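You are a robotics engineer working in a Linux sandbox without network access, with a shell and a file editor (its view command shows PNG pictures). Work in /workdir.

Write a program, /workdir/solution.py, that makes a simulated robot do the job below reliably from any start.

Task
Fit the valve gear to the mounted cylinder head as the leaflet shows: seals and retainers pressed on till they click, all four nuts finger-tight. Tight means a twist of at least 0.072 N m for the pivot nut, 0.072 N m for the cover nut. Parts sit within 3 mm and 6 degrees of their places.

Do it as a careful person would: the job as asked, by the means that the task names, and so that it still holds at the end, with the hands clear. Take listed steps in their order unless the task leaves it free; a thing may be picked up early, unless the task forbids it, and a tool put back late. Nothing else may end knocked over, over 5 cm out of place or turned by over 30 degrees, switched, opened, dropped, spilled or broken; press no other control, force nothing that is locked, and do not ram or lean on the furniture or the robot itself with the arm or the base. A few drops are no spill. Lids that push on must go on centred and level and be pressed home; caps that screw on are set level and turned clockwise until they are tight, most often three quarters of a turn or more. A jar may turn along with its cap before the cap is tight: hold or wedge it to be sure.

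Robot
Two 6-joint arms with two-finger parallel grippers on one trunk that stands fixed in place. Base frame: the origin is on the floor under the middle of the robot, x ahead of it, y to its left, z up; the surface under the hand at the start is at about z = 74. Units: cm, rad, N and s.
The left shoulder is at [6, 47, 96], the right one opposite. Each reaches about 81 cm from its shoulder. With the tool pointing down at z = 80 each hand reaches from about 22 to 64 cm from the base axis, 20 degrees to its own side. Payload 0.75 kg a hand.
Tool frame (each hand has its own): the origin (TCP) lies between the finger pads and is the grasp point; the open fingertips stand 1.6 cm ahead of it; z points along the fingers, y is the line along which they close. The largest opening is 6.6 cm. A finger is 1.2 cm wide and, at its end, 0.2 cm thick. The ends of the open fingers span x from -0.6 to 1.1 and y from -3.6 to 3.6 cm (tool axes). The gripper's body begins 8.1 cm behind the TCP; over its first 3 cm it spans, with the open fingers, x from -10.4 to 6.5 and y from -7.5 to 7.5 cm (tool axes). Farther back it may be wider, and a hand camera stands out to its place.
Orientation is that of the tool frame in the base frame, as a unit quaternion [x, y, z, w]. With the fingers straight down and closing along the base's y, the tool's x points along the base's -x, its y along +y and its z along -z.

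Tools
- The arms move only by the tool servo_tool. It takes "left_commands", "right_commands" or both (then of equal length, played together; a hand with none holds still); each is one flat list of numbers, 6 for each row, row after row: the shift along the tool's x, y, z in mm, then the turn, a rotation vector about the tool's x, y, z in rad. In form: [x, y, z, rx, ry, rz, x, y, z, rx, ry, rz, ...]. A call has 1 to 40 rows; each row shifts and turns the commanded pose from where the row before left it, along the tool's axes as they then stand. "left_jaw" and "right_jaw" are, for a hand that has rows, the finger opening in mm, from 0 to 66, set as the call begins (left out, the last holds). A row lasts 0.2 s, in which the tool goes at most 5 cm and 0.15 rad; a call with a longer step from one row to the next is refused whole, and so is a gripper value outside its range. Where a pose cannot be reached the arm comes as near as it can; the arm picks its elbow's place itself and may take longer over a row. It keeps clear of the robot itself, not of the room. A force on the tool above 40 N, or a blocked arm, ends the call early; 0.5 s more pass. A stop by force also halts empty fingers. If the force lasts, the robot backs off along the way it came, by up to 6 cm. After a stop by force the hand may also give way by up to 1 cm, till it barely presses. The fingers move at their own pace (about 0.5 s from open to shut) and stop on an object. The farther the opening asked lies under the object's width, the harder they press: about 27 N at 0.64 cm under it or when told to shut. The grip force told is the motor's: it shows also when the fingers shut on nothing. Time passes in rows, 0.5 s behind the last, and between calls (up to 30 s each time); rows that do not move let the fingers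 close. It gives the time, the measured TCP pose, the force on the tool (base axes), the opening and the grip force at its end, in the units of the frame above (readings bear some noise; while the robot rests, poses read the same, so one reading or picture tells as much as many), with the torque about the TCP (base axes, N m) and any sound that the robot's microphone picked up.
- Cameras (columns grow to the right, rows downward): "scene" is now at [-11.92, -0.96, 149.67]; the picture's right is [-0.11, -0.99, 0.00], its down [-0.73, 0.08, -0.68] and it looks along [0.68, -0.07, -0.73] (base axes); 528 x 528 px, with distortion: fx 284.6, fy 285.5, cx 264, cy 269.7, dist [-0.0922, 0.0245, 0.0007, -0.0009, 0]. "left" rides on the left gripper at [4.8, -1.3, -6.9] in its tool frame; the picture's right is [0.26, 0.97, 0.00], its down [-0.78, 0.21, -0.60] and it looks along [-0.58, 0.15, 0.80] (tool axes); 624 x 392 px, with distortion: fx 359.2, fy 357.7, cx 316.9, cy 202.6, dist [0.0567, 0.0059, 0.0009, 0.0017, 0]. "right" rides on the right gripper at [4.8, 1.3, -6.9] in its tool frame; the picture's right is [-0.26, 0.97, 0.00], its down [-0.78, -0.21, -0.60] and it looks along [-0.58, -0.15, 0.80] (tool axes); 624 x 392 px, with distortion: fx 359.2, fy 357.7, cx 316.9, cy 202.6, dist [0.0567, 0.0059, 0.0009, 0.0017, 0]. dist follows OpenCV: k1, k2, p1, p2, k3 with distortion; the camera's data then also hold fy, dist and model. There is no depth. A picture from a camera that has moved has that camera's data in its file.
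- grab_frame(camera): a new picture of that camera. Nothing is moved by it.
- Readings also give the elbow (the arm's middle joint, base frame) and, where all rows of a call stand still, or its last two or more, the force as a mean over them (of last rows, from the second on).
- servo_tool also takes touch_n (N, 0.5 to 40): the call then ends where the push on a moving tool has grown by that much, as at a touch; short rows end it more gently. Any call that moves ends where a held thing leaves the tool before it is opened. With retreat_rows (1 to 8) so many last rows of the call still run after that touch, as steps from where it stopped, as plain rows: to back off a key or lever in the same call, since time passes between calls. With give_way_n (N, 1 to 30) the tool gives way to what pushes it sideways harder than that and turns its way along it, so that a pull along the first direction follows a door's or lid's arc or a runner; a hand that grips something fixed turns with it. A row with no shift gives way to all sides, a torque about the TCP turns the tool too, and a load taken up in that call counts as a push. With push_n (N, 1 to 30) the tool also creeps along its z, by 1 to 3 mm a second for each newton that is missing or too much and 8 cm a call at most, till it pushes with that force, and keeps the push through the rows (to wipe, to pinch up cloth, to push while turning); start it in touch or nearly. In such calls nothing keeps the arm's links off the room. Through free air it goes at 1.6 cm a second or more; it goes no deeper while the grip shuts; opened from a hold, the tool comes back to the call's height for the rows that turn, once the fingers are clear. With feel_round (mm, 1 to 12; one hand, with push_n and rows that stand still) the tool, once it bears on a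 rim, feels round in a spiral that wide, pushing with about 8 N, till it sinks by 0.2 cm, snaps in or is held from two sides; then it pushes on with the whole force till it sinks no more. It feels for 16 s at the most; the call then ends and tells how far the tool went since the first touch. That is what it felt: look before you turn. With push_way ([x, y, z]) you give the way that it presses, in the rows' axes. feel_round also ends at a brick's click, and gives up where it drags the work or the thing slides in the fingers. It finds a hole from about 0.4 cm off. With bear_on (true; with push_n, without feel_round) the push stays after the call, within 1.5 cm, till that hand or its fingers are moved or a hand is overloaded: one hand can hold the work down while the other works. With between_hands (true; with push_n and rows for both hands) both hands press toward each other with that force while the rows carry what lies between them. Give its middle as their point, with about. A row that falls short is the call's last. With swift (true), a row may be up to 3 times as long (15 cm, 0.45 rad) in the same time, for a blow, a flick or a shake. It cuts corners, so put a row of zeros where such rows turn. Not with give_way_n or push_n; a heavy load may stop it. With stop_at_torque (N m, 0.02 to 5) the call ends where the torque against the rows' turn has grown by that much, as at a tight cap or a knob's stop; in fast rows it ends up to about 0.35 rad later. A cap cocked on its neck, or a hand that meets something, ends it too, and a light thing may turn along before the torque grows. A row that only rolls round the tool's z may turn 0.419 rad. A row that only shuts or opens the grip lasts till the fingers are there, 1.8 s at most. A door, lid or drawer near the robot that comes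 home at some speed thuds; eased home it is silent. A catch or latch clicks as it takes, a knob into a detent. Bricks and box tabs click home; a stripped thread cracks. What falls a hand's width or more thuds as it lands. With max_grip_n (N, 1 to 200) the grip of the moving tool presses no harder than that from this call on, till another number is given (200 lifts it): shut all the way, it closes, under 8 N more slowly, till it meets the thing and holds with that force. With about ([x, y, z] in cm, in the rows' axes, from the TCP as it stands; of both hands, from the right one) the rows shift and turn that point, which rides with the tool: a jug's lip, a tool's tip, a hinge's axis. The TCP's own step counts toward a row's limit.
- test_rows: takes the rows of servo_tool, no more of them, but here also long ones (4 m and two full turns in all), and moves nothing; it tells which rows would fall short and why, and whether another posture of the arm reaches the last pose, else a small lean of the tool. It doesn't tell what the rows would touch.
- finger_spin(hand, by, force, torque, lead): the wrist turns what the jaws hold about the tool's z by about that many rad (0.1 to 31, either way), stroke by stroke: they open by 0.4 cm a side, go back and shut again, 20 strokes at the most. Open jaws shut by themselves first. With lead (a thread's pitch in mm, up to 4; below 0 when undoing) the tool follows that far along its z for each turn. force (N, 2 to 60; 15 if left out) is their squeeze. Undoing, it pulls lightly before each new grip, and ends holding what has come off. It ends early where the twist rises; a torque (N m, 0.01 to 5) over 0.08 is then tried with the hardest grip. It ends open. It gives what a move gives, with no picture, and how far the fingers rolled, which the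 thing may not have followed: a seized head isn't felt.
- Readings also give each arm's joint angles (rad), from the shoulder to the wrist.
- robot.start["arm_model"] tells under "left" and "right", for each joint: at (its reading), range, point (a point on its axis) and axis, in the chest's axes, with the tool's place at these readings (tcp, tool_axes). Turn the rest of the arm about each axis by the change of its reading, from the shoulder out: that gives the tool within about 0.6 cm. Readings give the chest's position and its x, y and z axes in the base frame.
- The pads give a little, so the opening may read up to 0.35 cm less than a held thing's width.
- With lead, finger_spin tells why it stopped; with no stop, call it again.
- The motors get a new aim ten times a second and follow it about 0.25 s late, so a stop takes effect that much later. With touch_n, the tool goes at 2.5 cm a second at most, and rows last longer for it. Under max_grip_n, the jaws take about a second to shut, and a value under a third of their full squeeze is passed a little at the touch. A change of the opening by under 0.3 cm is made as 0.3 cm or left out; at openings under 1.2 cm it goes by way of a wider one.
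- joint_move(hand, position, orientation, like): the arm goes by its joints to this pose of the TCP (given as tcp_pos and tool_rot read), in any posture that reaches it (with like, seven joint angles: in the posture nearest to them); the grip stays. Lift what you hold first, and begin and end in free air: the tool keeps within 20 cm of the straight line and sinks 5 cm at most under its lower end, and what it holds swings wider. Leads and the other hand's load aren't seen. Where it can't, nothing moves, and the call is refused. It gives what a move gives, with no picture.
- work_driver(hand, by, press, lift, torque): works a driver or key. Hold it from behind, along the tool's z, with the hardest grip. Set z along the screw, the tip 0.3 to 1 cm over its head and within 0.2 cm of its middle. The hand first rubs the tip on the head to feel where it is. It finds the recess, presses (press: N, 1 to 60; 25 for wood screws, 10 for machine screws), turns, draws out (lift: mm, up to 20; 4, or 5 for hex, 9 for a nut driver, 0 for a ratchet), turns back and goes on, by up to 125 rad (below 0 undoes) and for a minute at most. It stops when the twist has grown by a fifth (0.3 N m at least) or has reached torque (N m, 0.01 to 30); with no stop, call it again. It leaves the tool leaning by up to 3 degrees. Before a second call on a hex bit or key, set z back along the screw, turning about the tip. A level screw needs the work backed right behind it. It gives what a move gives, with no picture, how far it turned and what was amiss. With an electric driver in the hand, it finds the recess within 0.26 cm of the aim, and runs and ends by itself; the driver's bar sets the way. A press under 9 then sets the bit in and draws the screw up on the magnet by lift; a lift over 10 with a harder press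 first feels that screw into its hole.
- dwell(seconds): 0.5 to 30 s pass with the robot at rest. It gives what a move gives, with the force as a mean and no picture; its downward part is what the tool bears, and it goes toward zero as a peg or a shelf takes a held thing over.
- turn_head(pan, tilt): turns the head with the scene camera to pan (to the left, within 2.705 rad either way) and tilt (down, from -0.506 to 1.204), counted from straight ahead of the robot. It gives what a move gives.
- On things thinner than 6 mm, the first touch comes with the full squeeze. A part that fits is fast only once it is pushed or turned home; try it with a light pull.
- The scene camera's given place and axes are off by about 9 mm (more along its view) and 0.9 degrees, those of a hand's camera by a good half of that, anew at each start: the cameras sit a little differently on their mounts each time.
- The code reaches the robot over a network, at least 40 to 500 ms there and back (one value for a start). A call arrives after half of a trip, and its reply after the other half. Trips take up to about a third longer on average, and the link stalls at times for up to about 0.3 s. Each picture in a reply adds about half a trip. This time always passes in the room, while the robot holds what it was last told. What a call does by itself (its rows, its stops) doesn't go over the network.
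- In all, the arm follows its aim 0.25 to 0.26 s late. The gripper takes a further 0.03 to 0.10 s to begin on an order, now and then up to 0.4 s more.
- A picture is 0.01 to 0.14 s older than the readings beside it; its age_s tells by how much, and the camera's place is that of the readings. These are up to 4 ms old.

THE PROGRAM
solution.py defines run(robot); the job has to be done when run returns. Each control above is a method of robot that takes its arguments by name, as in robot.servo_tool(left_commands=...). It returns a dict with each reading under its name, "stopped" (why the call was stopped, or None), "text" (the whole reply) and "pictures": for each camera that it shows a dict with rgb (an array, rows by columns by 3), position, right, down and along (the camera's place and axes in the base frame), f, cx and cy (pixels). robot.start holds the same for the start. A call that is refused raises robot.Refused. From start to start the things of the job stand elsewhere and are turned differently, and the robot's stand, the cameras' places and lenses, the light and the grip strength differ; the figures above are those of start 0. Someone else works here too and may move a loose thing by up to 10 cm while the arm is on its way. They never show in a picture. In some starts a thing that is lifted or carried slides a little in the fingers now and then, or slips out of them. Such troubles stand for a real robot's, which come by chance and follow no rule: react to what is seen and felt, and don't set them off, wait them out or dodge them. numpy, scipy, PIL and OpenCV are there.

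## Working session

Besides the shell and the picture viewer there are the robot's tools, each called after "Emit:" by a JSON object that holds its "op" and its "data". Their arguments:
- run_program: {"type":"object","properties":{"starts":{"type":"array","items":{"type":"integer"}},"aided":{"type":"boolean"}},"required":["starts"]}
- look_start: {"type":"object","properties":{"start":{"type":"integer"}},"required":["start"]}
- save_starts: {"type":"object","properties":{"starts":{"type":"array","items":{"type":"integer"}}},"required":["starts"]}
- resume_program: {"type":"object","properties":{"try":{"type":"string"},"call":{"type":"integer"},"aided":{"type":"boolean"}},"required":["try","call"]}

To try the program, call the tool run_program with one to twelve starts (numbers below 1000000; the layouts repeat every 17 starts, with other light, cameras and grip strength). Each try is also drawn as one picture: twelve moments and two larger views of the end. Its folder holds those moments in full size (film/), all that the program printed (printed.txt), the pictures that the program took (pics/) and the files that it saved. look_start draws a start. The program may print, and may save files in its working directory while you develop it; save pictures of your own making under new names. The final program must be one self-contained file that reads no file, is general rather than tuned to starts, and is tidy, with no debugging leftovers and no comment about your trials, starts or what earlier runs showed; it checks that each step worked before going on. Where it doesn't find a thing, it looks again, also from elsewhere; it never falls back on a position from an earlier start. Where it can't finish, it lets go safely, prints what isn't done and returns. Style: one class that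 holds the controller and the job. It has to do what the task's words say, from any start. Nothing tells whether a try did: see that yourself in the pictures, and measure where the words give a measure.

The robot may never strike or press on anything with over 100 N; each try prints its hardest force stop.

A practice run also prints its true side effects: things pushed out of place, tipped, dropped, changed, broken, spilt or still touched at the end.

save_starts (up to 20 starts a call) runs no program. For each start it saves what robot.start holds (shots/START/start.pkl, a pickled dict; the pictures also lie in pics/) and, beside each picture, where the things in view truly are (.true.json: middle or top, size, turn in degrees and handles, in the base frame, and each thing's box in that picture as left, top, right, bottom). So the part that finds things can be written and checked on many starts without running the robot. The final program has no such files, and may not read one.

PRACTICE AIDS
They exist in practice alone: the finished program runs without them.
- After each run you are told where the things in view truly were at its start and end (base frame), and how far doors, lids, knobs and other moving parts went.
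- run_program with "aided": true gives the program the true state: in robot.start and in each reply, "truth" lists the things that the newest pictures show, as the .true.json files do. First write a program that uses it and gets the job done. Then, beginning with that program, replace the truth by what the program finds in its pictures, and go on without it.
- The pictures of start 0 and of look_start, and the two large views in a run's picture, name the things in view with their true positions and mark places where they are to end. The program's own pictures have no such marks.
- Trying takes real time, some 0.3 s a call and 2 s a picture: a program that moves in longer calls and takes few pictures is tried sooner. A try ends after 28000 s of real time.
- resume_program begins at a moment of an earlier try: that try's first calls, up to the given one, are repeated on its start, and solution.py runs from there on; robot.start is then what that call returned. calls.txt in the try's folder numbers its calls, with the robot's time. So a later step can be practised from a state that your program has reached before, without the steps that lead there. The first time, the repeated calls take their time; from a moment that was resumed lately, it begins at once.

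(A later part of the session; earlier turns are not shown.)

```bash
cd /workdir; cat src/h_act.py
```

```text
    # ---------------------------------------------------------------- taking and leaving

    def aim_at(self, arm, point, distance, heading, tilt, over):
        """The tool's pose at which its camera has the point at this distance, just past the fingertips."""
        axes = tool_axes(heading, tilt, over)
        way = axes @ arm.mount[:3, :3] @ unit(np.array([0, 0.12, 1]))
        return pose(point - way * distance - axes @ arm.mount[:3, 3], axes=axes)

    def widest(self, tool, width, thing):
        """The widest useful opening that keeps the fingers off the neighbours."""
        spares = (2.4, 1.8, 1.3)
        return width + next((spare for spare in spares if self.clearance(tool, width + spare, thing) > 0.6), 0.9)

    def locate(self, arm, thing, around=0.0):
        """Sights a thing from close by, a rod with its stand, and also what stands so far around it."""
        view, target = self.look(arm), thing.base or thing
        if thing.base:
            target.form = stand_form([rod.offset[1, 3] for rod in self.things if rod.base is target])
        if not self.sight(view, target, 0.65 * usual_score(target.name)):
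            self.forget(target)
            self.lost_at = thing.pose[:3, 3]
            raise Trouble(f"the {thing.name} is no longer where it was")
        for other in self.things:
            apart = norm((other.pose - thing.pose)[:2, 3]) - other.form.radius
            if other is not target and not other.base and other.name != "leaflet" and apart < around:
                self.sight(view, other, 0.8 * usual_score(other.name))

    def pick(self, thing, plan):
        """Closes in on a thing by sight, takes it and lifts it."""
        arm, hold = plan.arm, plan.hold
        grip = inv(thing.pose) @ plan.start @ hold.take

        def grasp(rise=0.0):
            return shifted(thing.pose @ grip, (rise + self.dip_of(thing.pose @ grip, hold.span)) * UP)

        self.travel(arm, self.stand_off(arm, grasp(), thing), max(hold.span + 2, 3.5))
        self.locate(arm, thing, 4 + thing.form.radius)
        aside = step_between(self.tool(arm), grasp())
        if norm(aside[3:]) > 12 * DEG or self.reach_cost(arm, thing, thing.pose, grip, hold.span, 0.06) == math.inf:
            raise Trouble(f"the {thing.name} lies otherwise than it seemed from afar")
        self.slide(arm, grasp(1.3), opening=self.widest(grasp(), hold.span, thing))
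        self.locate(arm, thing)
        self.slide(arm, grasp(0.4), speed=0.6)
        self.settle(arm, grasp(), 0.09, 0.09, tries=7)
        self.grip(arm, 0, 5, max_grip_n=SQUEEZE.get(thing.name, 200))
        self.note("gripped", thing.name, arm.opening, arm.squeeze)
        self.forget(thing)
        if abs(arm.opening - hold.width) > 0.4:
            self.grip(arm, hold.span + 0.9)
            self.things.append(self.new_thing(thing.name, thing.pose, 1.0))
            raise Trouble(f"the fingers missed the {thing.name}")
        tool, tip = self.tool(arm), pose([0, 0, 1.4])
        slip = np.kron(np.eye(2), tool[:3, :3].T) @ step_between(tool @ tip, thing.pose @ grip @ tip) * [1, 0, 1, 0, 1, 0]
        arm.holds = Record(thing=thing, hold=hold, place=nudged(tip, slip) @ inv(tip) @ inv(hold.place))
        self.slide(arm, shifted(tool, self.rise_of(thing) * UP), speed=0.7, free=False)

    def back_off(self, arm, rise=1.5):
        """Draws the empty hand up and back from where it worked."""
        tool, best = self.tool(arm), (-math.inf, None)
        for up, back in ((rise + 1, 3), (rise + 3, 0), (1, rise + 3), (rise + 1, 1), (0, rise + 2), (1, 1)):
            goal = shifted(tool, up * UP - back * tool[:3, 2])
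            path = self.line(arm, [goal])
            if path is not None:
                room = min(self.clearance(blend(tool, goal, share), arm.opening, limit=0.6) for share in (0.2, 0.4, 0.7, 1))
                best = max(best, (room + 0.01 * (up + back), path), key=lambda row: row[0])
        self.glide(arm, best[1] or [arm.q - [0, 0.06, 0, 0, 0, 0]], 1.2, free=False)

    def in_hand(self, view):
        """Finds how the held thing lies between the fingers; tells whether the picture shows it."""
        held, best = view.arm.holds, None
        tool, scale = self.tool(view.arm, view.q), min(held.thing.form.radius, 2)
        held.thing.pose = tool @ held.place
        carry = carried_to(held.thing.pose[:3, 3], apply(tool, [0, 0, 1.4]))
        for shift, swing in ((0.1, 1.5), (0.4, 6.0), (0.5, 15.0)):
            spread = np.r_[shift, 0.03, shift, np.array([0.5, swing, 0.5]) * DEG * scale]
            found = self.search(view, held.thing, carry @ spread_along(tool, spread) @ carry.T)
            if best is None or found.score > best.score + 0.08:
                best = found
            if best.score > (0.6 if swing < 2 else 0.5) and best.surprise < 3:
                break
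        if best.score > 0.35:
            held.place = inv(tool) @ best.pose
        return best.score > 0.35

    def sight_head(self, view):
        """The head's pose as this view shows it, past the thing in the hand."""
        held = view.arm.holds
        if held:
            view.held = [view.held[0], (held.thing.form, inv(view.arm.mount) @ held.place)]
        found = self.sight(view, self.head, 0.3)
        view.held = view.held[:1]
        return found.pose if found else self.head.pose

    def let_go(self, arm, spare=0.7):
        held, arm.holds = arm.holds, None
        self.grip(arm, held.hold.width + spare)

    def set_down(self, arm, place):
        """Stands the held thing on the table."""
        held = arm.holds

        def goal(rise):
            tool = shifted(place, rise * UP) @ inv(held.place)
            return shifted(tool, self.dip_of(tool, held.hold.width) * UP)

        self.travel(arm, goal(2.0))
        self.in_hand(self.look(arm))
        self.slide(arm, goal(0.4), speed=0.6)
        self.slide(arm, goal(-0.1), speed=0.2, free=False)
        self.let_go(arm, 0.9)
        self.things.append(self.new_thing(held.thing.name, place, 0.5))
        self.back_off(arm)

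    def put_aside(self, arm):
        """Stands the held thing on a free place of the bench, however it now lies in the fingers."""
        held = arm.holds
        self.in_hand(self.look(arm))
        rows = [(strain + 0.03 * norm((place - held.thing.pose)[:2, 3]), place) for turns in self.free_poses(held.thing)
                for strain, place in self.choices(arm, inv(held.place), turns, rise=2.0)[:3]]
        _, place = self.cheapest(sorted(rows, key=lambda row: row[0]),
                                 lambda at: self.reach_cost(arm, held.thing, at, inv(held.place), held.hold.width, -0.3))
        if place is None:
            raise Trouble(f"there is no place for the {held.thing.name}")
        self.set_down(arm, place)

    # ------------------------------------------------------------------------- fitting

    @staticmethod
    def goal(arm, z, aside=(0, 0), yaw=0.0):
        """The tool's pose at which the held part stands over its seat at this height."""
        held = arm.holds
        return held.head @ shifted(held.seated, [*aside, z - held.seated[2, 3]]) @ pose(yaw=yaw) @ inv(held.place)

    def height(self, arm):
        return (inv(arm.holds.head) @ self.tool(arm) @ arm.holds.place)[2, 3]

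    def take_aim(self, arm):
        view = self.look(arm)
        if not self.in_hand(view):
            raise Trouble(f"the {arm.holds.thing.name} does not show between the fingers")
        arm.holds.head = self.sight_head(view)

    def leave_on(self, spot, offset):
        """Notes that a seat now has a part, which has this pose in the head's frame."""
        self.forget(spot.part)
        spot.part = self.new_thing(spot.name, self.head.pose @ offset)
        spot.part.seat, spot.part.base, spot.part.offset = spot, self.head, offset
        self.things.append(spot.part)

    def pass_gate(self, arm, gate, depth, tight):
        """Eases the held part past a stud's tip, a step or a hole's rim; tells whether it went."""
        for attempt in range(8):
            aside = level(attempt * 2.4)[:2] * 0.06 * math.sqrt(max(attempt - 1, 0))
            self.slide(arm, self.goal(arm, gate + 0.4, aside), speed=0.5, free=not tight)
            self.settle(arm, self.goal(arm, gate + 0.3, aside), 0.06, 0.25, arm.holds.place[:3, 3], tries=3, free=False)
            self.state(arm, "over %.2f" % gate)
            if attempt or tight:
                self.wiggle(arm, self.goal(arm, gate - 0.25, aside), 0.09, 4)
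            else:
                self.slide(arm, self.goal(arm, gate - 0.15, aside), speed=0.15, free=False)
            self.slide(arm, self.goal(arm, gate - depth, aside), speed=0.15, free=False)
            self.take_aim(arm)
            self.state(arm, "past")
            if self.height(arm) < gate - 0.6 * depth:
                return True
            self.slide(arm, self.goal(arm, gate + 0.6), speed=0.5, free=False)
            self.take_aim(arm)
        return False

    def bring_over(self, arm, spot, end):
        """Carries the held part to just above what leads it to its seat."""
        held = arm.holds
        held.head, held.seated = self.head.pose, inv(self.head.pose) @ end
        self.travel(arm, self.goal(arm, spot.entry + 1.3))
        self.take_aim(arm)
        self.slide(arm, self.goal(arm, spot.entry + 0.7), speed=0.6)
        self.take_aim(arm)

    def put_on(self, arm, spot, end):
        """Leads the held part down to its seat, or as near to it as the fingers can go, and lets go."""
        held = arm.holds
        self.bring_over(arm, spot, end)
        lowest = self.depth_for(self.head.pose @ held.seated, inv(held.place), held.hold.width - 0.2, spot)[0]
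        if lowest > spot.gates[-1]:
            raise Trouble(f"the {spot.name} has shifted too far in the fingers")
        lowest = min(lowest, spot.gates[-1] - 0.55)
        self.sounds.clear()
        for gate in spot.gates:
            if not self.pass_gate(arm, gate, 0.55, gate != spot.entry):
                raise Trouble(f"the {spot.name} does not go on")
        while self.height(arm) > lowest + 0.25:
            was = self.height(arm)
            self.slide(arm, self.goal(arm, max(was - 1.0, lowest)), speed=0.25, free=False)
            self.state(arm, "down")
            if was - self.height(arm) < 0.4 * min(was - lowest, 1.0):
                break
        self.let_go(arm)
        self.leave_on(spot, held.seated)
        self.back_off(arm, 1.5 if spot.name in PRESSED else 3)
        if spot.name in PRESSED:
            self.press(spot)

    def press(self, spot):
        """Presses a part down with both fingertips, harder and harder, till it clicks."""
        arm, axes = self.plan_press(spot)
        self.travel(arm, pressing_pose(spot, self.head.pose, axes, spot.entry + 1.2), 2.6)
        head = self.sight_head(self.look(arm))
        top = pressing_pose(spot, head, axes, spot.place[2, 3])
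        self.slide(arm, pressing_pose(spot, head, axes, spot.entry + 0.5), speed=0.6, opening=PRESSED[spot.name][1], pause=4)
        self.slide(arm, shifted(top, 0.7 * UP), speed=0.3, free=False)
        self.settle(arm, shifted(top, 0.5 * UP), 0.07, 0.3, tries=3, free=False)
        self.slide(arm, top, speed=0.2, free=False)
        for force in (6, 12, 18, 24, 30 + 4 * min(spot.efforts, 2)):
            if self.clicked() or not self.slide(arm, top, push=-force * UP):
                break
            self.note("    press", force, step_between(top, self.tool(arm))[:3] * 10, arm.force, arm.opening)
        spot.done, spot.efforts = self.clicked(), spot.efforts + 1
        self.slide(arm, shifted(top, 0.5 * UP), speed=0.3, free=False)
        self.slide(arm, pressing_pose(spot, head, axes, spot.entry + 0.3), speed=0.6, free=False)
        self.back_off(arm, 2)

    def clicked(self):
        return "snap" in self.sounds or "click" in self.sounds

    # ---------------------------------------------------------------------------- nuts

    def start_nut(self, arm, spot, end):
        """Sets the held nut on its stud and turns it till the thread holds it against a light pull."""
        held = arm.holds
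        self.bring_over(arm, spot, end)
        for attempt in range(8):
            aside = level(attempt * 2.4)[:2] * 0.06 * math.sqrt(max(attempt - 1, 0))
            self.slide(arm, self.goal(arm, spot.entry + 0.4, aside), speed=0.5)
            self.settle(arm, self.goal(arm, spot.entry + 0.3, aside), 0.05, 0.25, held.place[:3, 3], tries=4, free=False)
            self.wiggle(arm, self.goal(arm, spot.leave - 0.2, aside), 0.07 if attempt else 0.03, 3)
            self.state(arm, "on")
            self.slide(arm, *(self.goal(arm, spot.leave - 0.25, aside, -angle * DEG) for angle in range(10, 61, 10)),
                       speed=2.5, free=False)
            self.state(arm, "turned")
            self.slide(arm, self.goal(arm, spot.leave + 0.6, aside, -60 * DEG), speed=0.15, free=False)
            self.take_aim(arm)
            self.state(arm, "pulled")
            if self.height(arm) < spot.leave + 0.27:
                self.slide(arm, self.goal(arm, spot.leave, aside, -60 * DEG), speed=0.3, free=False)
                self.let_go(arm, 0.9)
                self.leave_on(spot, shifted(held.seated, (spot.leave - spot.place[2, 3]) * UP) @ pose(yaw=-60 * DEG))
                self.back_off(arm, 1.0)
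                return
            self.slide(arm, *(self.goal(arm, spot.entry + 0.8, yaw=-angle * DEG) for angle in range(60, -1, -10)), speed=3)
            self.take_aim(arm)
        raise Trouble(f"the {spot.name} does not take the thread")

    def tighten(self, spot):
        """Turns a started nut stroke by stroke, till it stands still and its corners force a firm grip apart."""
        nut, (*_, flats, width, _) = spot.part, grips_of(spot.name)[0]
        plan = self.plan_strokes(spot, width)
        arm, head, z, trim, misses = plan.arm, self.head.pose, nut.offset[2, 3], 0.0, 0
        self.note("STROKES", arm.name, np.degrees([plan.tilt, plan.first, plan.last]), plan.over)

        def at(heading, rise=0.0):
            return shifted(stroke_pose(spot, head, z, heading, plan.tilt, plan.over), (trim + rise) * UP)

        def swing_to(heading, **options):
            now = plan.first + wrap(yaw_of(self.tool(arm) @ inv(at(plan.first))) + 1) - 1
            headings = np.linspace(now, heading, int(abs(heading - now) / (8 * DEG)) + 2)[1:]
            self.slide(arm, *map(at, headings), speed=4, free=False, **options)
            return arm.opening

        first, doubtful = plan.first - (plan.first - yaw_of(nut.pose) - flats + 5 * DEG) % (60 * DEG) + 5 * DEG, False
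        self.travel(arm, at(first, 1.8), width + 1.1)
        head = self.sight_head(self.look(arm))
        self.slide(arm, at(first, 0.3), speed=0.5)
        for stroke in range(70):
            self.settle(arm, at(first), 0.12, 0.17, turned=3 * DEG, tries=4, free=False)
            stops = [first - angle * DEG for angle in ((2, 15, 30, 45) if doubtful else (25,))]
            stops = [heading for heading in stops if heading > plan.last] + [plan.last]
            widths = [swing_to(stops[0], opening=0, pause=6, max_grip_n=24 if doubtful else 16), *map(swing_to, stops[1:])]
            self.grip(arm, width + 1.0, 2)
            if doubtful or max(widths) > width + 0.03 or min(widths) < width - 0.3 or stroke % 6 == 0:
                self.note("   stroke", stroke, np.array(widths), z, trim, arm.force)
            if min(widths) < width - 0.3 or max(widths) > width + 0.28:
                trim, misses = trim + (0.1 if min(widths) > width - 0.3 else -0.1), misses + 1
                if abs(trim) > 0.45 or misses > 12:
                    raise Trouble(f"the fingers keep missing the {spot.name}")
            elif doubtful and np.max(widths - np.minimum.accumulate(widths)) > 0.07:
                spot.efforts += 1
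                break
            else:
                doubtful = max(widths) > width + 0.03
                z = max(z - PITCH * (first - plan.last) / (2 * math.pi), spot.place[2, 3])
            first = plan.first
            swing_to(first)
        self.leave_on(spot, shifted(nut.offset, (z - nut.offset[2, 3]) * UP))
        self.slide(arm, at(plan.last, 1.2), speed=0.6, free=False)
        self.back_off(arm, 1)

    # ------------------------------------------------------------------------- checking

    def side_views(self, thing):
        """Rows of (arm, tool pose) from which a thing's height on the head shows, the best first."""
        point, rows = apply(thing.pose, [0, 0, thing.form.corners[:, 2].max() - 0.5]), []
        for arm, swerve, tilt, distance in itertools.product(self.arms, np.arange(-1.2, 1.3, 0.4), (5, 20), (16, 21)):
            heading = bearing(point - arm.links.shoulder) + swerve
            tool = self.aim_at(arm, point, distance + thing.form.radius, heading, tilt * DEG, 0)
            if self.strain(arm, tool) < 3 and self.clearance(tool, 6.6) >= 1.5:
                view = Record(**{**vars(arm.view), "pose": tool @ arm.mount, "held": [(fingers_form(6.6), inv(arm.mount))]})
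                edge = outline(view, thing.form, thing.pose, self.blockers(view, thing))
                turning = np.abs(self.joints_for(arm, tool) - arm.q).max()
                rows.append((edge.weights @ np.abs(edge.jacobian[:, 2]) * (0.3 if arm.parked else 1 - 0.1 * turning), arm, tool))
        chosen = []
        for _, arm, tool in sorted(rows, key=lambda row: -row[0]):
            if all(norm(step_between(tool, other)[3:]) > 0.7 for _, other in chosen):
                chosen.append((arm, tool))
        return chosen

    def inspect(self, spot):
        """Looks at a seat from the side; its part's pose in the head's frame, seated or caught higher up, or None."""
        thing, best = spot.part, None
        seated = pose(spot.place[:3, 3], yaw_of(thing.offset))
        spread = [0.1, 0.1, 0.15, 0.05, 0.05, 0.1 if PERIOD[spot.name] else 0.001]
        for count, (arm, tool) in enumerate(self.side_views(thing)[:3]):
            self.travel(arm, tool, 6.6)
            view = self.look(arm)
            head, others = self.sight_head(view), self.blockers(view, thing)
            self.read_colours(view)
            fits = [fit(view, thing.form, head @ seated @ pose(rise * UP, yaw), spread, others, reach=4, tries=8)
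                    for rise in np.arange(0, spot.entry + 0.3 - spot.place[2, 3], 0.3)
                    for yaw in (np.arange(4) * 15 * DEG if "nut" in spot.name else (0,))]
            for found in fits:
                found.offset = inv(head) @ found.pose
                found.sure = found.score * self.tinted(view, spot.name, found.pose, others)
                found.sure += 0.05 * self.is_seated(spot, found.offset)
            found = max(fits, key=lambda f: f.sure)
            self.inspected(view, spot, head, fits, found)
            best = found if best is None or found.sure > best.sure else best
            if best.sure > (0.55 if self.is_seated(spot, best.offset) or count or "nut" in spot.name else 0.9):
                break
        return best.offset if best and best.sure > 0.35 else None

    def tinted(self, view, name, place, others):
        """Up to 1, how well the pixels in which a part should show have its tint."""
        if name not in LOOKS or LOOKS[name][0] == "steel":
            return 1.0
        points = apply(place, self.clouds[name][::3])
        u, v = np.round(project(view, points[sees(view, points, [(self.forms[name], place), *others])])).astype(int).T
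        return min(0.4 + swell(view.tints[LOOKS[name][0]], 1)[v, u].sum() / (len(u) + 1) / LOOKS[name][1], 1.0)

    @staticmethod
    def is_seated(spot, offset):
        miss = step_between(spot.place, offset)
        turned = abs(wrap(yaw_of(offset), spot.period)) if spot.period else 0
        return bool(norm(miss[:2]) < 0.25 and abs(miss[2]) < 0.3 and lean_of(offset) < 5.5 * DEG and turned < 4.5 * DEG)
```

```bash
cd /workdir; cat src/i_find.py src/j_job.py
```

```text
    # ------------------------------------------------------------------------- finding

    def spot_in_scene(self, view, name, places, spread, reach):
        """The best fit of a big thing in the scene camera's picture, from these first guesses."""
        form, fits = self.forms[name], []
        for start in sweep(view, form, places, reach, keep=12):
            foot = on_plane(view, project(view, apply(start, form.centre)), TABLE + form.centre[2])
            guess = pose(foot - about_z(yaw_of(start)) @ form.centre, yaw_of(start))
            fits.append(fit(view, form, guess, spread, reach=5))
        return max(fits, key=lambda f: f.score * min(f.length, 100))

    def find_head(self):
        """Finds the cylinder head, and the leaflet behind it, with the scene camera."""
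        for pan, tilt, yaws in ((None, None, 20), (0, 0.85, 60), (0.35, 0.9, 180), (-0.35, 0.9, 180)):
            if pan is not None:
                self.call("turn_head", pan=pan, tilt=tilt)
            view = view_of(self.robot.grab_frame(camera="scene")["pictures"]["scene"], upright=False)
            places = [pose([x, y, TABLE], yaw * DEG) for x in (36, 48, 60) for y in range(-36, 37, 12)
                      for yaw in range(-yaws, yaws + 1, 20)]
            found = self.spot_in_scene(view, "head", places, [1.5, 1.5, 1.0, 0.02, 0.02, 0.2], 26)
            if found.score > 0.6:
                break
        else:
            raise Trouble("the cylinder head is not in sight")
        place = pose([*found.pose[:2, 3], TABLE], yaw_of(found.pose))
        view.pose = place @ inv(found.pose) @ view.pose
        places = [place @ pose([x, y, 0], yaw * DEG) for x in (22, 30) for y in (-12, 0, 12) for yaw in range(-20, 21, 4)]
        board = self.spot_in_scene(view, "leaflet", places, [2.0, 2.0, 0.3, 0.01, 0.01, 0.1], 24)
        self.head = self.new_thing("head", place)
        self.things = [self.head] + [self.new_thing("leaflet", board.pose)] * (board.score > 0.55)
        self.note("head", place[:2, 3], found.score, "leaflet", board.pose[:2, 3], board.score)

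    def learn_arm(self, arm):
        """Looks at the head from several sides, to find the camera's mount and what the arm's readings miss."""
        middle, views = apply(self.head.pose, 9 * UP), []
        radial = bearing(middle - arm.links.shoulder)
        for distance, swerve, tilt, over, opening in ((34, 0, 10, 0, 6.6), (26, -0.5, 38, 1, 4.5), (22, 0.6, 35, 1, 6.6),
                                                      (24, 0.5, 15, 0, 6.6), (24, -0.4, 20, 0, 3.5), (28, 0.9, 30, 1, 5.5),
                                                      (28, 0.2, 25, 0, 2.5)):
            goals = [self.aim_at(arm, middle, distance + more * (1 - over) / 2, radial + swerve * arm.side,
                                 (tilt + more) * DEG, over) for more in range(0, 40, 4)]
            goal = next((goal for goal in goals if self.strain(arm, goal) < 3), None)
            if goal is not None:
                self.travel(arm, goal, opening)
                views.append(self.look(arm))
            if len(views) >= 4 and self.find_mount(arm, views):
                break
        else:
            raise Trouble(f"the {arm.name} camera does not show the fingers")
        for least in (0.6, 0.5):
            views = [view for view in views if not self.sight(view, self.head, least)]
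        if not any(s.arm is arm for s in self.sightings):
            raise Trouble(f"the {arm.name} camera does not show the head")

    def coverage(self, view):
        """How well a view shows each spot of the table."""
        spots = self.table.reshape(-1, 3)
        tall = [(thing.form, thing.pose) for thing in self.things if thing.name in ("head", "cover", "stand", "leaflet")]
        clear = cv2.erode(sees(view, spots, margin=0.1).reshape(self.table.shape[:2]).astype(np.uint8), np.ones((3, 3)))
        seen = clear.ravel() > 0
        seen[seen] = sees(Record(**{**vars(view), "held": []}), spots[seen], tall)
        return seen * np.clip((42 - np.linalg.norm(spots - view.pose[:3, 3], axis=1)) / 12, 0, 1)

    def list_lookouts(self):
        """Lays a grid over the table and lists the poses from which the hands can overlook it."""
        self.table = apply(self.head.pose, [[(x, y, 0.5) for y in range(-40, 41, 2)] for x in range(-26, 19, 2)])
        self.lookouts = []
        for arm in self.arms:
            view = Record(**{**vars(arm.view), "held": [(fingers_form(6.6), inv(arm.mount))]})
            for point, swerve, (tilt, over) in itertools.product(self.table[2::4, 2::4].reshape(-1, 3), (-0.8, 0, 0.8),
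                                                                 ((35, 1), (50, 1), (0, 0))):
                tool = self.aim_at(arm, point, 29, bearing(point - arm.links.shoulder) + swerve, tilt * DEG, over)
                if self.strain(arm, tool) < 2 and tool[0, 3] > 20 and self.clearance(tool, 6.6, limit=3.0) >= 3.0:
                    view.pose = tool @ arm.mount
                    self.lookouts.append(Record(arm=arm, tool=tool, shows=self.coverage(view), used=0))

    def explore(self, interest, enough, looks):
        """Looks, so many times at most, where there is most of interest left to see, till that is enough."""
        for _ in range(looks):
            if enough(interest):
                break
            self.lookouts.sort(key=lambda out: -out.shows @ interest * 0.4 ** out.used * (1 - 0.35 * out.arm.parked))
            lookout = next(out for out in self.lookouts if self.clearance(out.tool, 6.6) >= 1.5)
            lookout.used += 1
            self.travel(lookout.arm, lookout.tool, 6.6)
            view = self.look(lookout.arm)
            self.scan(view)
            interest = interest * (1 - 0.85 * self.coverage(view))
            self.note("explored", lookout.arm.name, interest.sum(), dict(self.wanted()))

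    def read_colours(self, view):
        """Adds to a view its tints, and the pixels in which the bench, or what lies on it, can be seen."""
        view.open = view.valid & ~mask_of(view, view.held[0][0], view.pose @ view.held[0][1], 0.08)
        for thing in self.things:
            if thing.name in ("head", "leaflet", "stand") or thing.base:
                view.open &= ~mask_of(view, thing.form, thing.pose, 0.3)
        spots = np.round(project(view, self.table[3:-2].reshape(-1, 3))).astype(int)
        spots = spots[np.all((spots >= 0) & (spots < view.size), 1)]
        spots = spots[view.open[spots[:, 1], spots[:, 0]]]
        samples = view.smooth[spots[:, 1], spots[:, 0]]
        for room in (2.5, 1.0):
            green, blue, _ = hues_of(samples, view.arm.bench)
            wooden = (np.abs(green) < 0.06 * room) & (np.abs(blue) < 0.15 * room)
            if wooden.sum() >= 15:
                view.arm.bench = np.median(samples[wooden], 0)
        view.tints = tints_of(view, view.arm.bench)

    def proposals(self, view, name, free):
        """The places on the bench round which there is enough of a thing's tint."""
        form, (tint, share, _) = self.forms[name], LOOKS[name]
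        gap = 0.08 + form.radius / 14
        grid = apply(self.head.pose, np.stack(np.meshgrid(np.arange(-27, 19, gap), np.arange(-44, 44, gap), form.centre[2]), -1)[:, :, 0])
        pixels = project(view, grid).astype(np.float32)
        density = cv2.remap((view.tints[tint] & free).astype(np.float32), pixels[..., 0], pixels[..., 1], cv2.INTER_LINEAR)
        density = cv2.GaussianBlur(density, (0, 0), 0.6 * form.radius / gap)
        least = share * (0.06 if name in ("gasket", "sticks") else 0.2)
        peaks = np.argwhere((density == cv2.dilate(density, np.ones((11, 11)))) & (density > least))
        peaks = peaks[np.argsort(-density[peaks[:, 0], peaks[:, 1]])[:8]]
        return [grid[row, column] * [1, 1, 0] + TABLE * UP for row, column in peaks]

    def judge(self, view, name, found, free):
        """Adds to a fit how sure it is: enough of the thing shows, it has its tints, and the bench lies round it."""
        form, (tint, share, usual) = self.forms[name], LOOKS[name]
        whole, corners = mask_of(view, form, found.pose, -0.04), project(view, apply(found.pose, form.corners))
        inner, ring = whole & free, swell(whole, 6) & ~swell(whole, 3) & free
        shown = np.all((corners > 0) & (corners < view.size), 1).mean() * inner.sum() / (whole.sum() + 1)
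        tinted = view.tints[tint][inner].sum() / (inner.sum() + 1) / share
        alone = view.tints["bench"][ring].sum() / (ring.sum() + 1)
        found.name, found.mask, found.shown, found.tinted, found.alone = name, inner, shown, tinted, alone
        found.sure = found.score / usual * min(tinted, 1) * min(alone / 0.65, 1) * min(shown / 0.5, 0.6 + 0.4 * shown)
        for index, tint in MARKS.get(name, ()):
            mark = mask_of(view, shape(form.solids[index:index + 1]), found.pose, -0.04) & free
            found.sure *= min(0.75 + 0.8 * view.tints[tint][mark].sum() / (mark.sum() + 10), 1)
        return found

    def detect(self, view, name, point, free, others):
        """The best fit of a thing near a point of the bench, with how sure it is."""
        form, period, loose = self.forms[name], PERIOD[name], name == "gasket"
        yaws = np.arange(0, period or 0.1, min(15 * DEG, 1.0 / form.radius))
        places = [pose(point + 0.5 * loose * UP - about_z(yaw) @ form.centre * [1, 1, 0], yaw) for yaw in yaws]
        reach = (0.4 + 0.5 * form.radius) * view.f / norm(point - view.pose[:3, 3])
        spread = [1.0, 1.0, 0.25 + 0.1 * loose, *[0.07 if loose else 0.015] * 2, 0.15 if period else 0.001]
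        best = Record(name=name, sure=0.0)
        for start in sweep(view, form, places, reach, others, keep=2 + len(yaws) // 6):
            z = places[0][2, 3]
            middle = on_plane(view, project(view, apply(start, form.centre)), z + form.centre[2])
            guess = pose(middle - about_z(yaw_of(start)) @ form.centre, yaw_of(start))
            found = fit(view, form, guess, spread, others, reach=5, tries=12)
            best = max(best, self.judge(view, name, found, free), key=lambda f: f.sure)
        return best

    def detect_all(self, view, names):
        """The things of these kinds that a view shows on the bench."""
        self.read_colours(view)
        hull = cv2.convexHull(np.argwhere(~swell(~(view.tints["bench"] & view.open), 4))[:, ::-1].astype(np.int32))
        if hull is None:
            return []
        free = view.open & (cv2.fillConvexPoly(np.zeros(view.open.shape, np.uint8), hull, 1) > 0)
        others, finds = [(self.head.form, self.head.pose)], []
        for group in (BIG, SMALL):
            rivals = [self.detect(view, name, point, free, others) for name in group if name in names
                      for point in self.proposals(view, name, free)]
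            for found in sorted(rivals, key=lambda f: -f.sure - 0.1 * (f.name in ("plate", "rocker"))):
                if found.sure > 0.55 and (found.mask & free).sum() > 0.6 * found.mask.sum():
                    free = free & ~swell(found.mask, 2)
                    others.append((self.forms[found.name], found.pose))
                    finds.append(found)
        return finds

    def loose(self, name):
        return [thing for thing in self.things if thing.name == name and not thing.seat and thing.sure > SURE]

    def needed(self):
        return collections.Counter(spot.name for spot in self.seats if not spot.part)

    def wanted(self):
        """How many parts of each kind are still to be found."""
        return self.needed() - collections.Counter({name: len(self.loose(name)) for name in self.needed()})

    def clash(self, first, second):
        """Whether two things cannot both be where they are believed to be."""
        apart = norm((apply(first.pose, first.form.centre) - apply(second.pose, second.form.centre))[:2])
        if first.name == second.name and (first.name in BIG or apart < 1.1):
            return True
        return ({first.name, second.name} != {"gasket", "sticks"}
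                and gap_to(first.form, apply(inv(first.pose) @ second.pose, self.clouds[second.name])) < -0.05)

    def scan(self, view):
        """Brings the list of things on the bench up to date with a view."""
        self.sight(view, self.head, 0.55)
        names = [*self.needed(), "sticks"] + ["rack"] * ("rod" in self.wanted())
        finds = [self.new_thing(found.name, pose([*found.pose[:2, 3], TABLE + 0.5 * (found.name == "gasket")], yaw_of(found.pose)),
                                0.7, found.sure) for found in self.detect_all(view, names)]
        self.note("   finds", [(t.name, round(t.sure, 2)) for t in finds])
        for thing in [thing for thing in self.things if thing.name in LOOKS and not thing.seat]:
            points = apply(thing.pose, thing.form.corners)
            plain = sees(view, points, self.blockers(view, thing), 0.3).all() and norm(points[0] - view.pose[:3, 3]) < 38
            if plain and not any(new.name == thing.name and norm((new.pose - thing.pose)[:2, 3]) < 1 for new in finds):
                thing.sure *= 0.7
                if thing.sure < 0.5:
                    self.forget(thing)
        for new in finds:
            rivals = [thing for thing in self.things if thing.name in LOOKS and not thing.seat and self.clash(new, thing)]
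            if all(new.sure > rival.sure for rival in rivals):
                for rival in rivals:
                    self.forget(rival)
                self.things += self.unpack(view, new) if new.name == "rack" and new.sure > SURE else [new]

    def unpack(self, view, rack):
        """A rack as its stand and the rods that are still in it."""
        stand = self.new_thing("stand", rack.pose, 0.7)
        rods = [self.new_thing("rod", rack.pose @ pose([0, y, 0.4])) for y in (2, -2)]
        for rod in rods:
            rod.base, rod.offset = stand, inv(rack.pose) @ rod.pose
        rods.sort(key=lambda rod: -fit(view, rod.form, rod.pose, [0.2, 0.2, 0.2, 0.02, 0.02, 0.001]).score)
        return [stand, *rods[:self.wanted()["rod"]]]

    def survey(self):
        spots = self.table[..., 0].size
        self.explore(np.ones(spots), lambda interest: not self.wanted() and interest.sum() < 0.2 * spots, 22)

    def seek(self, name):
        """Looks for what has gone astray, first round where it was lost, then all over the bench."""
        spots = self.table.reshape(-1, 3)
        if self.lost_at is not None:
            interest = np.exp(-np.sum((spots - self.lost_at)[:, :2] ** 2, 1) / 150) + 0.02
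            self.lost_at = None
            self.explore(interest, lambda _: not self.wanted(), 6)
        self.explore(np.ones(len(spots)), lambda _: self.loose(name), 16)
        if not self.loose(name):
            raise Trouble(f"the {name} is nowhere to be seen")

    def get_ready(self):
        for arm in self.arms:
            self.sync(arm, arm.q)
        for arm in self.arms:
            self.park(arm)
        self.find_head()
        for arm in self.arms:
            self.learn_arm(arm)
        self.list_lookouts()

    # -------------------------------------------------------------------------- the work

    def carry(self, thing, spot, plan):
        self.show_plan(plan, thing)
        self.tried = (plan.arm.name, plan.hold.kind)
        self.pick(thing, plan)
        if not plan.final:
            self.set_down(plan.arm, plan.end)
        elif "nut" in spot.name:
            self.start_nut(plan.arm, spot, plan.end)
        else:
            self.put_on(plan.arm, spot, plan.end)

    def fetch(self, spot):
        """Takes a part from the bench a step on toward its seat."""
        self.seek(spot.name)
        things = sorted(self.loose(spot.name), key=lambda thing: -thing.sure)[:self.needed()[spot.name]]
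        for thing in sorted(things, key=lambda thing: -thing.pose[1, 3] * spot.place[1, 3]):
            plan = self.plan_carry(thing, spot)
            if plan:
                return self.carry(thing, spot, plan)
        raise Trouble(f"no hand can take the {spot.name}")

    def check(self, spot):
        """Inspects the part on a seat, and does what is still needed to get it home."""
        offset = self.inspect(spot)
        if offset is None:
            self.lost_at = spot.part.pose[:3, 3]
            self.forget(spot.part)
            raise Trouble(f"the {spot.name} is not on its seat")
        self.leave_on(spot, offset)
        if self.is_seated(spot, offset) and spot.efforts >= ("nut" in spot.name) + 2 * (spot.name in PRESSED):
            spot.done = True
        elif "nut" in spot.name:
            self.tighten(spot)
        elif spot.name in PRESSED:
            self.press(spot)
        else:
            spot.part.base, spot.part.spread = None, np.array([0.3, 0.3, 0.3, 0.06, 0.06, spot.part.spread[5]])
            plan = self.plan_carry(spot.part, spot)
            if plan is None:
                raise Trouble(f"the {spot.name} is caught where no hand can take it")
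            self.carry(spot.part, spot, plan)

    def recover(self, spot):
        """After a setback, frees the hands: what is still held goes back on the bench."""
        for arm in (arm for arm in self.arms if not arm.parked):
            held = arm.holds
            self.call("dwell", seconds=1.0)
            if held:
                offset = inv(self.head.pose) @ self.tool(arm) @ held.place
                over_seat = norm((offset - spot.place)[:2, 3]) < 1.2
                if arm.opening > 0.4 * held.hold.width:
                    rise = (spot.entry + 1.3 if over_seat else 3.4) - offset[2, 3]
                    self.slide(arm, shifted(self.tool(arm), max(rise, 0.1) * UP), speed=0.5, free=False)
                    self.put_aside(arm)
                    continue
                arm.holds, self.lost_at = None, apply(self.head.pose, offset[:3, 3])
                if over_seat:
                    self.leave_on(spot, pose(spot.place[:3, 3], yaw_of(offset)))
            elif arm.squeeze > 3 and arm.opening > 0.2:
                self.grip(arm, arm.opening + 0.9)
            if self.clearance(self.tool(arm), arm.opening) < 1.5 or self.tool(arm)[2, 3] < TABLE + 5:
                self.back_off(arm)

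    def install(self, spot):
        """Gets a part home on its seat, meeting whatever goes wrong on the way."""
        self.shunned.clear()
        upset = False
        for _ in range(24):
            try:
                self.tried = None
                (self.recover if upset else self.check if spot.part else self.fetch)(spot)
                upset = False
            except Trouble as trouble:
                print(f"{trouble}; trying again")
                self.note("TROUBLE", trouble)
                self.shunned[self.tried] += self.lost_at is None and "left the fingers" not in str(trouble)
                upset = True
            if spot.done and not upset:
                return
        raise Trouble(f"the {spot.name} could not be fitted")

    def work(self):
        self.get_ready()
        self.survey()
        for spot in self.seats:
            self.install(spot)
        for arm in self.arms:
            self.park(arm)
```

```bash
cd /workdir; cat dev/devjob.py dev/plantest.py dev/plandbg6.py dev/go.sh dev/ed.py
```

```text
import sys,time,os; sys.path.insert(0,'/workdir/dev')
from common import *
load(globals(),['a_geom.py','b_view.py','c_parts.py','d_arm.py'])
exec(compile(''.join(open('/workdir/src/'+f).read() for f in sorted(os.listdir('/workdir/src')) if f[0]>='e' and f.endswith('.py')),'job','exec'))
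NAME={'stem seal':'seal','valve spring':'spring','spring retainer':'retainer','guide plate':'plate','push rod':'rod','rocker arm':'rocker','pivot nut':'pivot nut','cork gasket':'gasket','rocker cover':'cover','cover nut':'cover nut'}
def from_truth(t):
    n=NAME[t['name']]; yaw=(t['yaw']+90)*DEG; c=np.array(t['centre']); z=t['foot_top_z'][0]
    if n=='plate': c=c-level(yaw)*1.11
    if n=='gasket': z=c[2]-.1
    if n in('pivot nut','cover nut'): yaw=t['yaw']*DEG
    return n,pose([c[0],c[1],z],yaw)
class Loader(pickle.Unpickler):
    def find_class(s,m,n): return Record if n in('SimpleNamespace','Record') else super().find_class(m,n)
import types; sys.modules['rec']=types.ModuleType('rec'); sys.modules['rec'].Record=Record; Record.__module__='rec'
class Counting:
    def __init__(s,robot,job): s.r=robot; s.j=job; s.start=robot.start; s.Refused=getattr(robot,'Refused',KeyError)
    def __getattr__(s,name):
        def f(**kw):
            s.j.ncall+=1; r=getattr(s.r,name)(**kw); s.j.truth=r.get('truth') or s.j.truth; s.last=r
            extra=[l for l in r['text'].split('\n') if not l.startswith(('left_','right_','chest','head pan','clock','right joints','left joints','stops so far'))]
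            if extra and name!='grab_frame': s.j.note('  !!',name,str(extra)[:170])
            return r
        return f
class Dev(ValveGearJob):
    npic=0; ncall=0; truth=(); head0=None; PICS=True
    def __init__(s,robot):
        super().__init__(robot); s.robot=Counting(robot,s); s.truth=robot.start.get('truth',())
    def note(s,*a): print('%.0f #%d'%(s.reply['clock'],s.ncall),*[np.round(x,2) if isinstance(x,(float,np.ndarray)) else x for x in a],flush=True,file=open('log.txt','a'))
    def state(s,arm,tag):
        h=arm.holds; d=step_between(h.seated,inv(h.head)@s.tool(arm)@h.place); s.note('   ',tag,'mm',(d[:2]*10).round(1),'z',s.height(arm),'deg',np.degrees(d[3:]).round(1),'F',arm.force.round(0),'w',arm.opening,*([s.true_near(h.thing.name,s.tool(arm)@h.place)] if tag in('past','pulled') else []))
    def look(s,arm):
        v=super().look(arm); r=s.robot.last; s.npic+=1; v.id=s.npic; v.marks=[]; v.label=''; s.dump(v)
        if s.head0 is None and s.head: s.head0=np.array([*(np.round((s.head.pose[:2,3]-[0,2])/5)*5+[0,2]),74])
        d=dict(picture=dict(r['pictures'][arm.name]),hand=arm.name,q=v.q,opening=v.opening,pose=v.pose,mount=arm.mount,truth=r.get('truth'),holds=arm.holds and (arm.holds.thing.name,arm.holds.place),things=[(t.name,t.pose) for t in s.things],bench=arm.bench)
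        pickle.dump(d,open('v%03d.pkl'%v.id,'wb'))
        return v
    def dump(s,v): cv2.imwrite('v%03d.jpg'%v.id,draw(v,v.marks,1.5,label='%d %s'%(v.id,v.label),gamma=.8),[1,85])
    def mark(s,view,thing,f):
        if hasattr(view,'id'): view.marks.append(outline(view,thing.form,f.pose,s.blockers(view,thing)).pixels); view.label+=' %s %.2f'%(thing.name,f.score); s.dump(view)
    def search(s,view,thing,cover,*a,**k):
        f=super().search(view,thing,cover,*a,**k); d=step_between(thing.pose,f.pose); s.mark(view,thing,f)
        if hasattr(view,'id'): s.note('  v%d'%view.id,thing.name,'score %.2f len %d sur %.1f'%(f.score,f.length,f.surprise),'mm',(d[:3]*10).round(1),'deg',np.degrees(d[3:]).round(1))
        return f
    def true_near(s,name,place):
        c=[t for t in s.truth if NAME.get(t['name'])==name]
        if not c: return 'TRUE -'
        t=min(c,key=lambda t:norm(t['centre'][:2]-place[:2,3])); p=from_truth(t)[1]
        return 'TRUE %s yaw %d tilt %d'%((p[:3,3]-s.head0).round(2),np.degrees(yaw_of(p)),t['tilt'])
    def inspected(s,view,spot,head,fits,f):
        s.mark(view,spot.part,f); seat=max([g for g in fits if s.is_seated(spot,g.offset)],key=lambda g:g.sure,default=None); rest=max([g for g in fits if not s.is_seated(spot,g.offset)],key=lambda g:g.sure,default=None)
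        s.note('INSPECT v%d'%view.id,spot.name,'score %.2f sure %.2f len %d'%(f.score,f.sure,f.length),'seat %.2f other %.2f'%(seat.sure if seat else 0,rest.sure if rest else 0),f.offset[:3,3],'yaw %.0f tilt %.0f'%(np.degrees(yaw_of(f.offset)),np.degrees(lean_of(f.offset))),s.is_seated(spot,f.offset),s.true_near(spot.name,s.head.pose@spot.place))
    def show_plan(s,p,thing):
        over=p.hold.place[2,0]>0; hd=lambda P:round(np.degrees(bearing((P@p.hold.place)[:3,0]*(1 if over else -1))))
        s.note('PLAN',thing.name,thing.pose[:2,3],'%s t%d %s c%.1f at%s h%d>%d'%(p.arm.name,round(180-lean_of(p.hold.place)/DEG),'AB'[int(over)]+' skew'*(p.hold.span>p.hold.width),p.cost,apply(p.hold.place,[0,0,1.6])[:2].round(1),hd(p.start),hd(p.end)),'' if p.final else 'STAGE %s'%p.end[:2,3])
    def install(s,spot):
        if spot.done: return
        s.save('%02d'%[id(x) for x in s.seats].index(id(spot))); super().install(spot); s.note('DONE',spot.name,s.true_near(spot.name,s.head.pose@spot.place))
    def glide(s,arm,path,speed=4.0,free=True,push=None,pause=0,**o):
        q0,a0,t0,lag=arm.q.copy(),arm.aim.copy(),s.reply['clock'],arm.lag.copy(); r=super().glide(arm,path,speed,free,push,pause,**o)
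        pickle.dump(dict(arm=arm.name,q0=q0,a0=a0,path=np.array(path),aim=arm.aim,q1=arm.q,way=arm.way,free=free and push is None,ok=r,t0=t0,t1=s.reply['clock'],lag=lag,synced=arm.synced,holds=arm.holds and arm.holds.thing.name,by=sys._getframe(2).f_code.co_name,links=vars(arm.links)),open('moves.pkl','ab')); return r
    def tighten(s,spot):
        s.watch=spot; s.nw=0
        try: super().tighten(spot)
        finally: s.watch=None
    def send(s,arm,aims,opening=None,**o):
        r=super().send(arm,aims,opening,**o)
        if WATCH and getattr(s,'watch',None):
            s.nw+=1; T=inv(s.head.pose)@s.tool(arm); tip=apply(T,[0,0,1.6])
            s.note('      w','rows',len(aims),'tip',(tip-[*s.watch.place[:2,3],0]).round(2),'lean',round(180-lean_of(T)/DEG,1),'yaw',round(bearing(T[:3,0])/DEG),'F',arm.force.round(0),'w',arm.opening,arm.squeeze,s.true_near(s.watch.name,s.head.pose@s.watch.place))
            if s.nw<WATCH: s.look(arm); s.note('       pic',s.npic)
        return r
    def recover(s,spot):
        s.ntr=getattr(s,'ntr',0)+1; s.save('t%02d'%s.ntr)
        if s.ntr>LIMIT: raise SystemError('too many troubles')
        super().recover(spot)
    def save(s,tag):
        keep=[a.view for a in s.arms]
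        for a in s.arms: a.view=Record(**{k:vars(a.view)[k] for k in('f','centre','size','valid')})
        d={k:v for k,v in vars(s).items() if k not in('robot','reply','clouds')}
        pickle.dump(d,open('ck_%s.pkl'%tag,'wb')); s.note('CHECKPOINT',tag,'call',s.ncall)
        for a,v in zip(s.arms,keep): a.view=v
    @classmethod
    def resume(c,robot,path):
        s=c.__new__(c); vars(s).update(Loader(open(glob.glob(path)[0],'rb')).load()); s.robot=Counting(robot,s); s.reply=robot.start; s.ntr=0
        s.forms=part_forms(); s.clouds={n:cloud_of(f) for n,f in s.forms.items()}
        for t in s.things+[a.holds.thing for a in s.arms if a.holds]:
            if t.name!='stand': t.form=s.forms[t.name]
        return s
LIMIT=14; WATCH=0
def main(robot,resume=None,upto=17):
    import traceback
    J=Dev.resume(robot,'/workdir/runs/'+resume) if resume else Dev(robot)
    try:
        if not resume: J.get_ready(); J.survey(); J.note('THINGS',[(t.name,round(t.sure,2)) for t in J.things])
        elif '/ck_t' in resume: J.recover(next(x for x in J.seats if not x.done))
        for spot in J.seats[:upto]: J.install(spot)
        for arm in J.arms: J.park(arm)
        J.note('FINISHED')
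    except Exception: J.note('FAILED',traceback.format_exc()[-700:])
    J.note('cpu',time.process_time())
exec(open('/workdir/dev/devjob.py').read())
def truth_of(k):
    T={}
    for f in glob.glob(f'/workdir/shots/{k}/pics/*.true.json'):
        d=json.load(open(f)); T.update({str(t['centre']):t for t in (d if isinstance(d,list) else d.get('things',d))})
    for r in glob.glob('/workdir/runs/01[46]_start*'):
        if int(r.split('start')[1])%17==k:
            for f in sorted(glob.glob(r+'/v*.pkl'))[:8 if '014' in r else 99]: T.update({str(t['centre']):t for t in Loader(open(f,'rb')).load()['truth']})
    return list(T.values())
def setup(k):
    J=ValveGearJob(Record(start=pickle.load(open(f'/workdir/shots/{k}/start.pkl','rb')))); J.note=lambda *a:None
    R=truth_of(k); T=[from_truth(t) for t in R if t['name'] in NAME]; rods=[p[:3,3] for n,p in T if n=='rod']; c=np.mean(rods,0); c[2]=74
    if len(rods)==1: c[1]=round((c[1]-22-2)/5)*5+24
    J.head=J.new_thing('head',pose(c+[9.5,-22,0])); J.things=[J.head,J.new_thing('stand',pose(c)),J.new_thing('sticks',J.head.pose@pose([3,-19,0],np.pi*0))]+[J.new_thing(n,p) for n,p in T]
    view=view_of(J.robot.start['pictures']['scene'],False); f=fit(view,head_form(),J.head.pose,[1.5,1.5,1,.02,.02,.02],reach=8); view.pose=J.head.pose@inv(f.pose)@view.pose
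    b=J.spot_in_scene(view,"leaflet",[J.head.pose@pose([x,y,0],yaw*DEG) for x in(22,30) for y in(-12,0,12) for yaw in range(-20,21,4)],[2,2,.3,.01,.01,.1],24)
    J.things.append(J.new_thing('leaflet',b.pose))
    for t in J.things:
        if t.name=='rod': t.base=J.things[1]
    return J
if __name__=='__main__':
  for k in map(int,sys.argv[1:]):
    J=setup(k); print('== layout',k,J.head.pose[:2,3],len(J.things)-4,'parts'); T0=time.time()
    for step in [assembly()]:
        for spot in step:
            c=[t for t in J.things if t.name==spot.name and t.seat is None]
            if not c: t=J.new_thing(spot.name,J.head.pose@spot.place); t.seat=spot; J.things.append(t); continue
            thing=max(c,key=lambda t:t.pose[1,3]*np.sign(spot.place[1,3])); out=''; t0=time.time(); at=thing.pose[:2,3]-J.head.pose[:2,3]; worst=0
            for leg in range(3):
                p=J.plan_carry(thing,spot)
                if p is None: out+=' NONE yaw %d'%np.degrees(yaw_of(thing.pose)); worst=99; break
                over=(p.hold.place[2,0]>0); tl=np.pi-lean_of(p.hold.place); hd=lambda P:round(np.degrees(bearing((P@p.hold.place)[:3,0]*(1 if over else -1)))); worst=max(worst,p.cost-2.5*(not p.final))
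                out+=' [%s t%d %s c%.1f at%s h%d>%d'%(p.arm.name[0],round(tl/DEG),'AB'[int(over)]+' skew'*(p.hold.span>p.hold.width),p.cost,apply(p.hold.place,[0,0,1.6])[:2].round(1),hd(p.start),hd(p.end))
                if p.final: out+=' drop %.1f]'%(J.depth_for(p.end,p.hold.place,p.hold.width,spot,thing)[0]-spot.place[2,3]); break
                out+=' STAGE]'; thing.pose=p.end; thing.base=None
            thing.pose=J.head.pose@spot.place; thing.seat=spot
            spot.part=thing
            try:
                if spot.name in PRESSED: J.note=lambda *a:notes.append(a); notes=[]; J.shunned.clear(); J.plan_press(spot); out+=' PRESS %s h%d t%d c%.1f'%notes[0][1:]; worst=max(worst,notes[0][-1]+2); J.shunned.clear()
                if 'nut' in spot.name: p=J.plan_strokes(spot,1.35); out+=' STROKES %s t%d %s %d'%(p.arm.name[0],round(p.tilt/DEG),'AB'[p.over],round((p.first-p.last)/DEG)); worst=max(worst,p.tilt/DEG/8)
            except Trouble as e: out+=str(e); worst=99
            if worst>4.5 or time.time()-t0>20: print('  %-9s %4.1fs'%(spot.name,time.time()-t0),at.round(1),out)
    print('  total %.0f s'%(time.time()-T0))
exec(open('/workdir/dev/plantest.py').read().split("if __name__")[0])
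for k in map(int,sys.argv[1:]):
    J=setup(k); thing=next(t for t in J.things if t.name=='gasket')
    for spot in J.seats:
        if spot.name=='gasket': break
        c=[t for t in J.things if t.name==spot.name and t.seat is None]
        if c: J.forget(c[0])
        J.leave_on(spot,spot.place)
    print('==',k,J.head.pose[:2,3],(thing.pose[:3,3]-J.head.pose[:3,3]).round(1),round(yaw_of(thing.pose)/DEG),[(t.name,(t.pose-thing.pose)[:2,3].round(0)) for t in J.things if not t.seat and t.name in LOOKS and norm((t.pose-thing.pose)[:2,3])<14 and t is not thing])
    ways=J.ways_for(thing); ends=J.turns_of(J.head.pose@spot.place,spot.period); T={}; F={}
    for w in ways:
        key=(w.arm.name[0],*np.round(w.hold.kind[:2],1),round(w.hold.kind[2]/DEG)%360); tilt=round(180-lean_of(w.hold.place)/DEG)
        if tilt%10: continue
        c=J.take_cost(thing,w)
        if c<99: T.setdefault(key,[]).append('%d%s:%.0f'%(tilt,'AB'[w.hold.kind[3]],c))
        rows=J.choices(w.arm,w.hold.place,ends,[],spot.entry+1.3-spot.place[2,3])
        c=min([s+J.seat_cost(w.hold,at,spot,thing) for s,at in rows],default=math.inf)
        if c<99: F.setdefault(key,[]).append('%d%s:%.0f'%(tilt,'AB'[w.hold.kind[3]],c))
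    for key in sorted({*T,*F}): print('  ',key[0],*map(float,key[1:]),'TAKE',*T.get(key,[]),'| FIT',*[x for x in F.get(key,[]) if 'B' in x or x[0]=='0'])
    print('   free',{tuple(map(float,(t[0][:2,3]-J.head.pose[:2,3]).round())) for t in J.free_poses(thing)})
#!/bin/sh
# usage: go.sh [resume] [upto]
printf "import os; os.environ['OMP_NUM_THREADS']=os.environ['OPENBLAS_NUM_THREADS']='1'\nexec(open('/workdir/dev/devjob.py').read())\ncv2.setNumThreads(1)\ndef run(robot): main(robot,'%s',%s)\n" "$1" "${2:-17}" > /workdir/solution.py
def sub(f,a,b):
    s=open('/workdir/src/'+f).read(); assert s.count(a)==1,(f,s.count(a),a); open('/workdir/src/'+f,'w').write(s.replace(a,b))
def between(f,a,b,new):
    """replace from the start of a up to (not including) b"""
    s=open('/workdir/src/'+f).read(); assert s.count(a)==1,(f,s.count(a),a); i=s.index(a); j=s.index(b,i+1) if b else len(s); open('/workdir/src/'+f,'w').write(s[:i]+new+s[j:])
```

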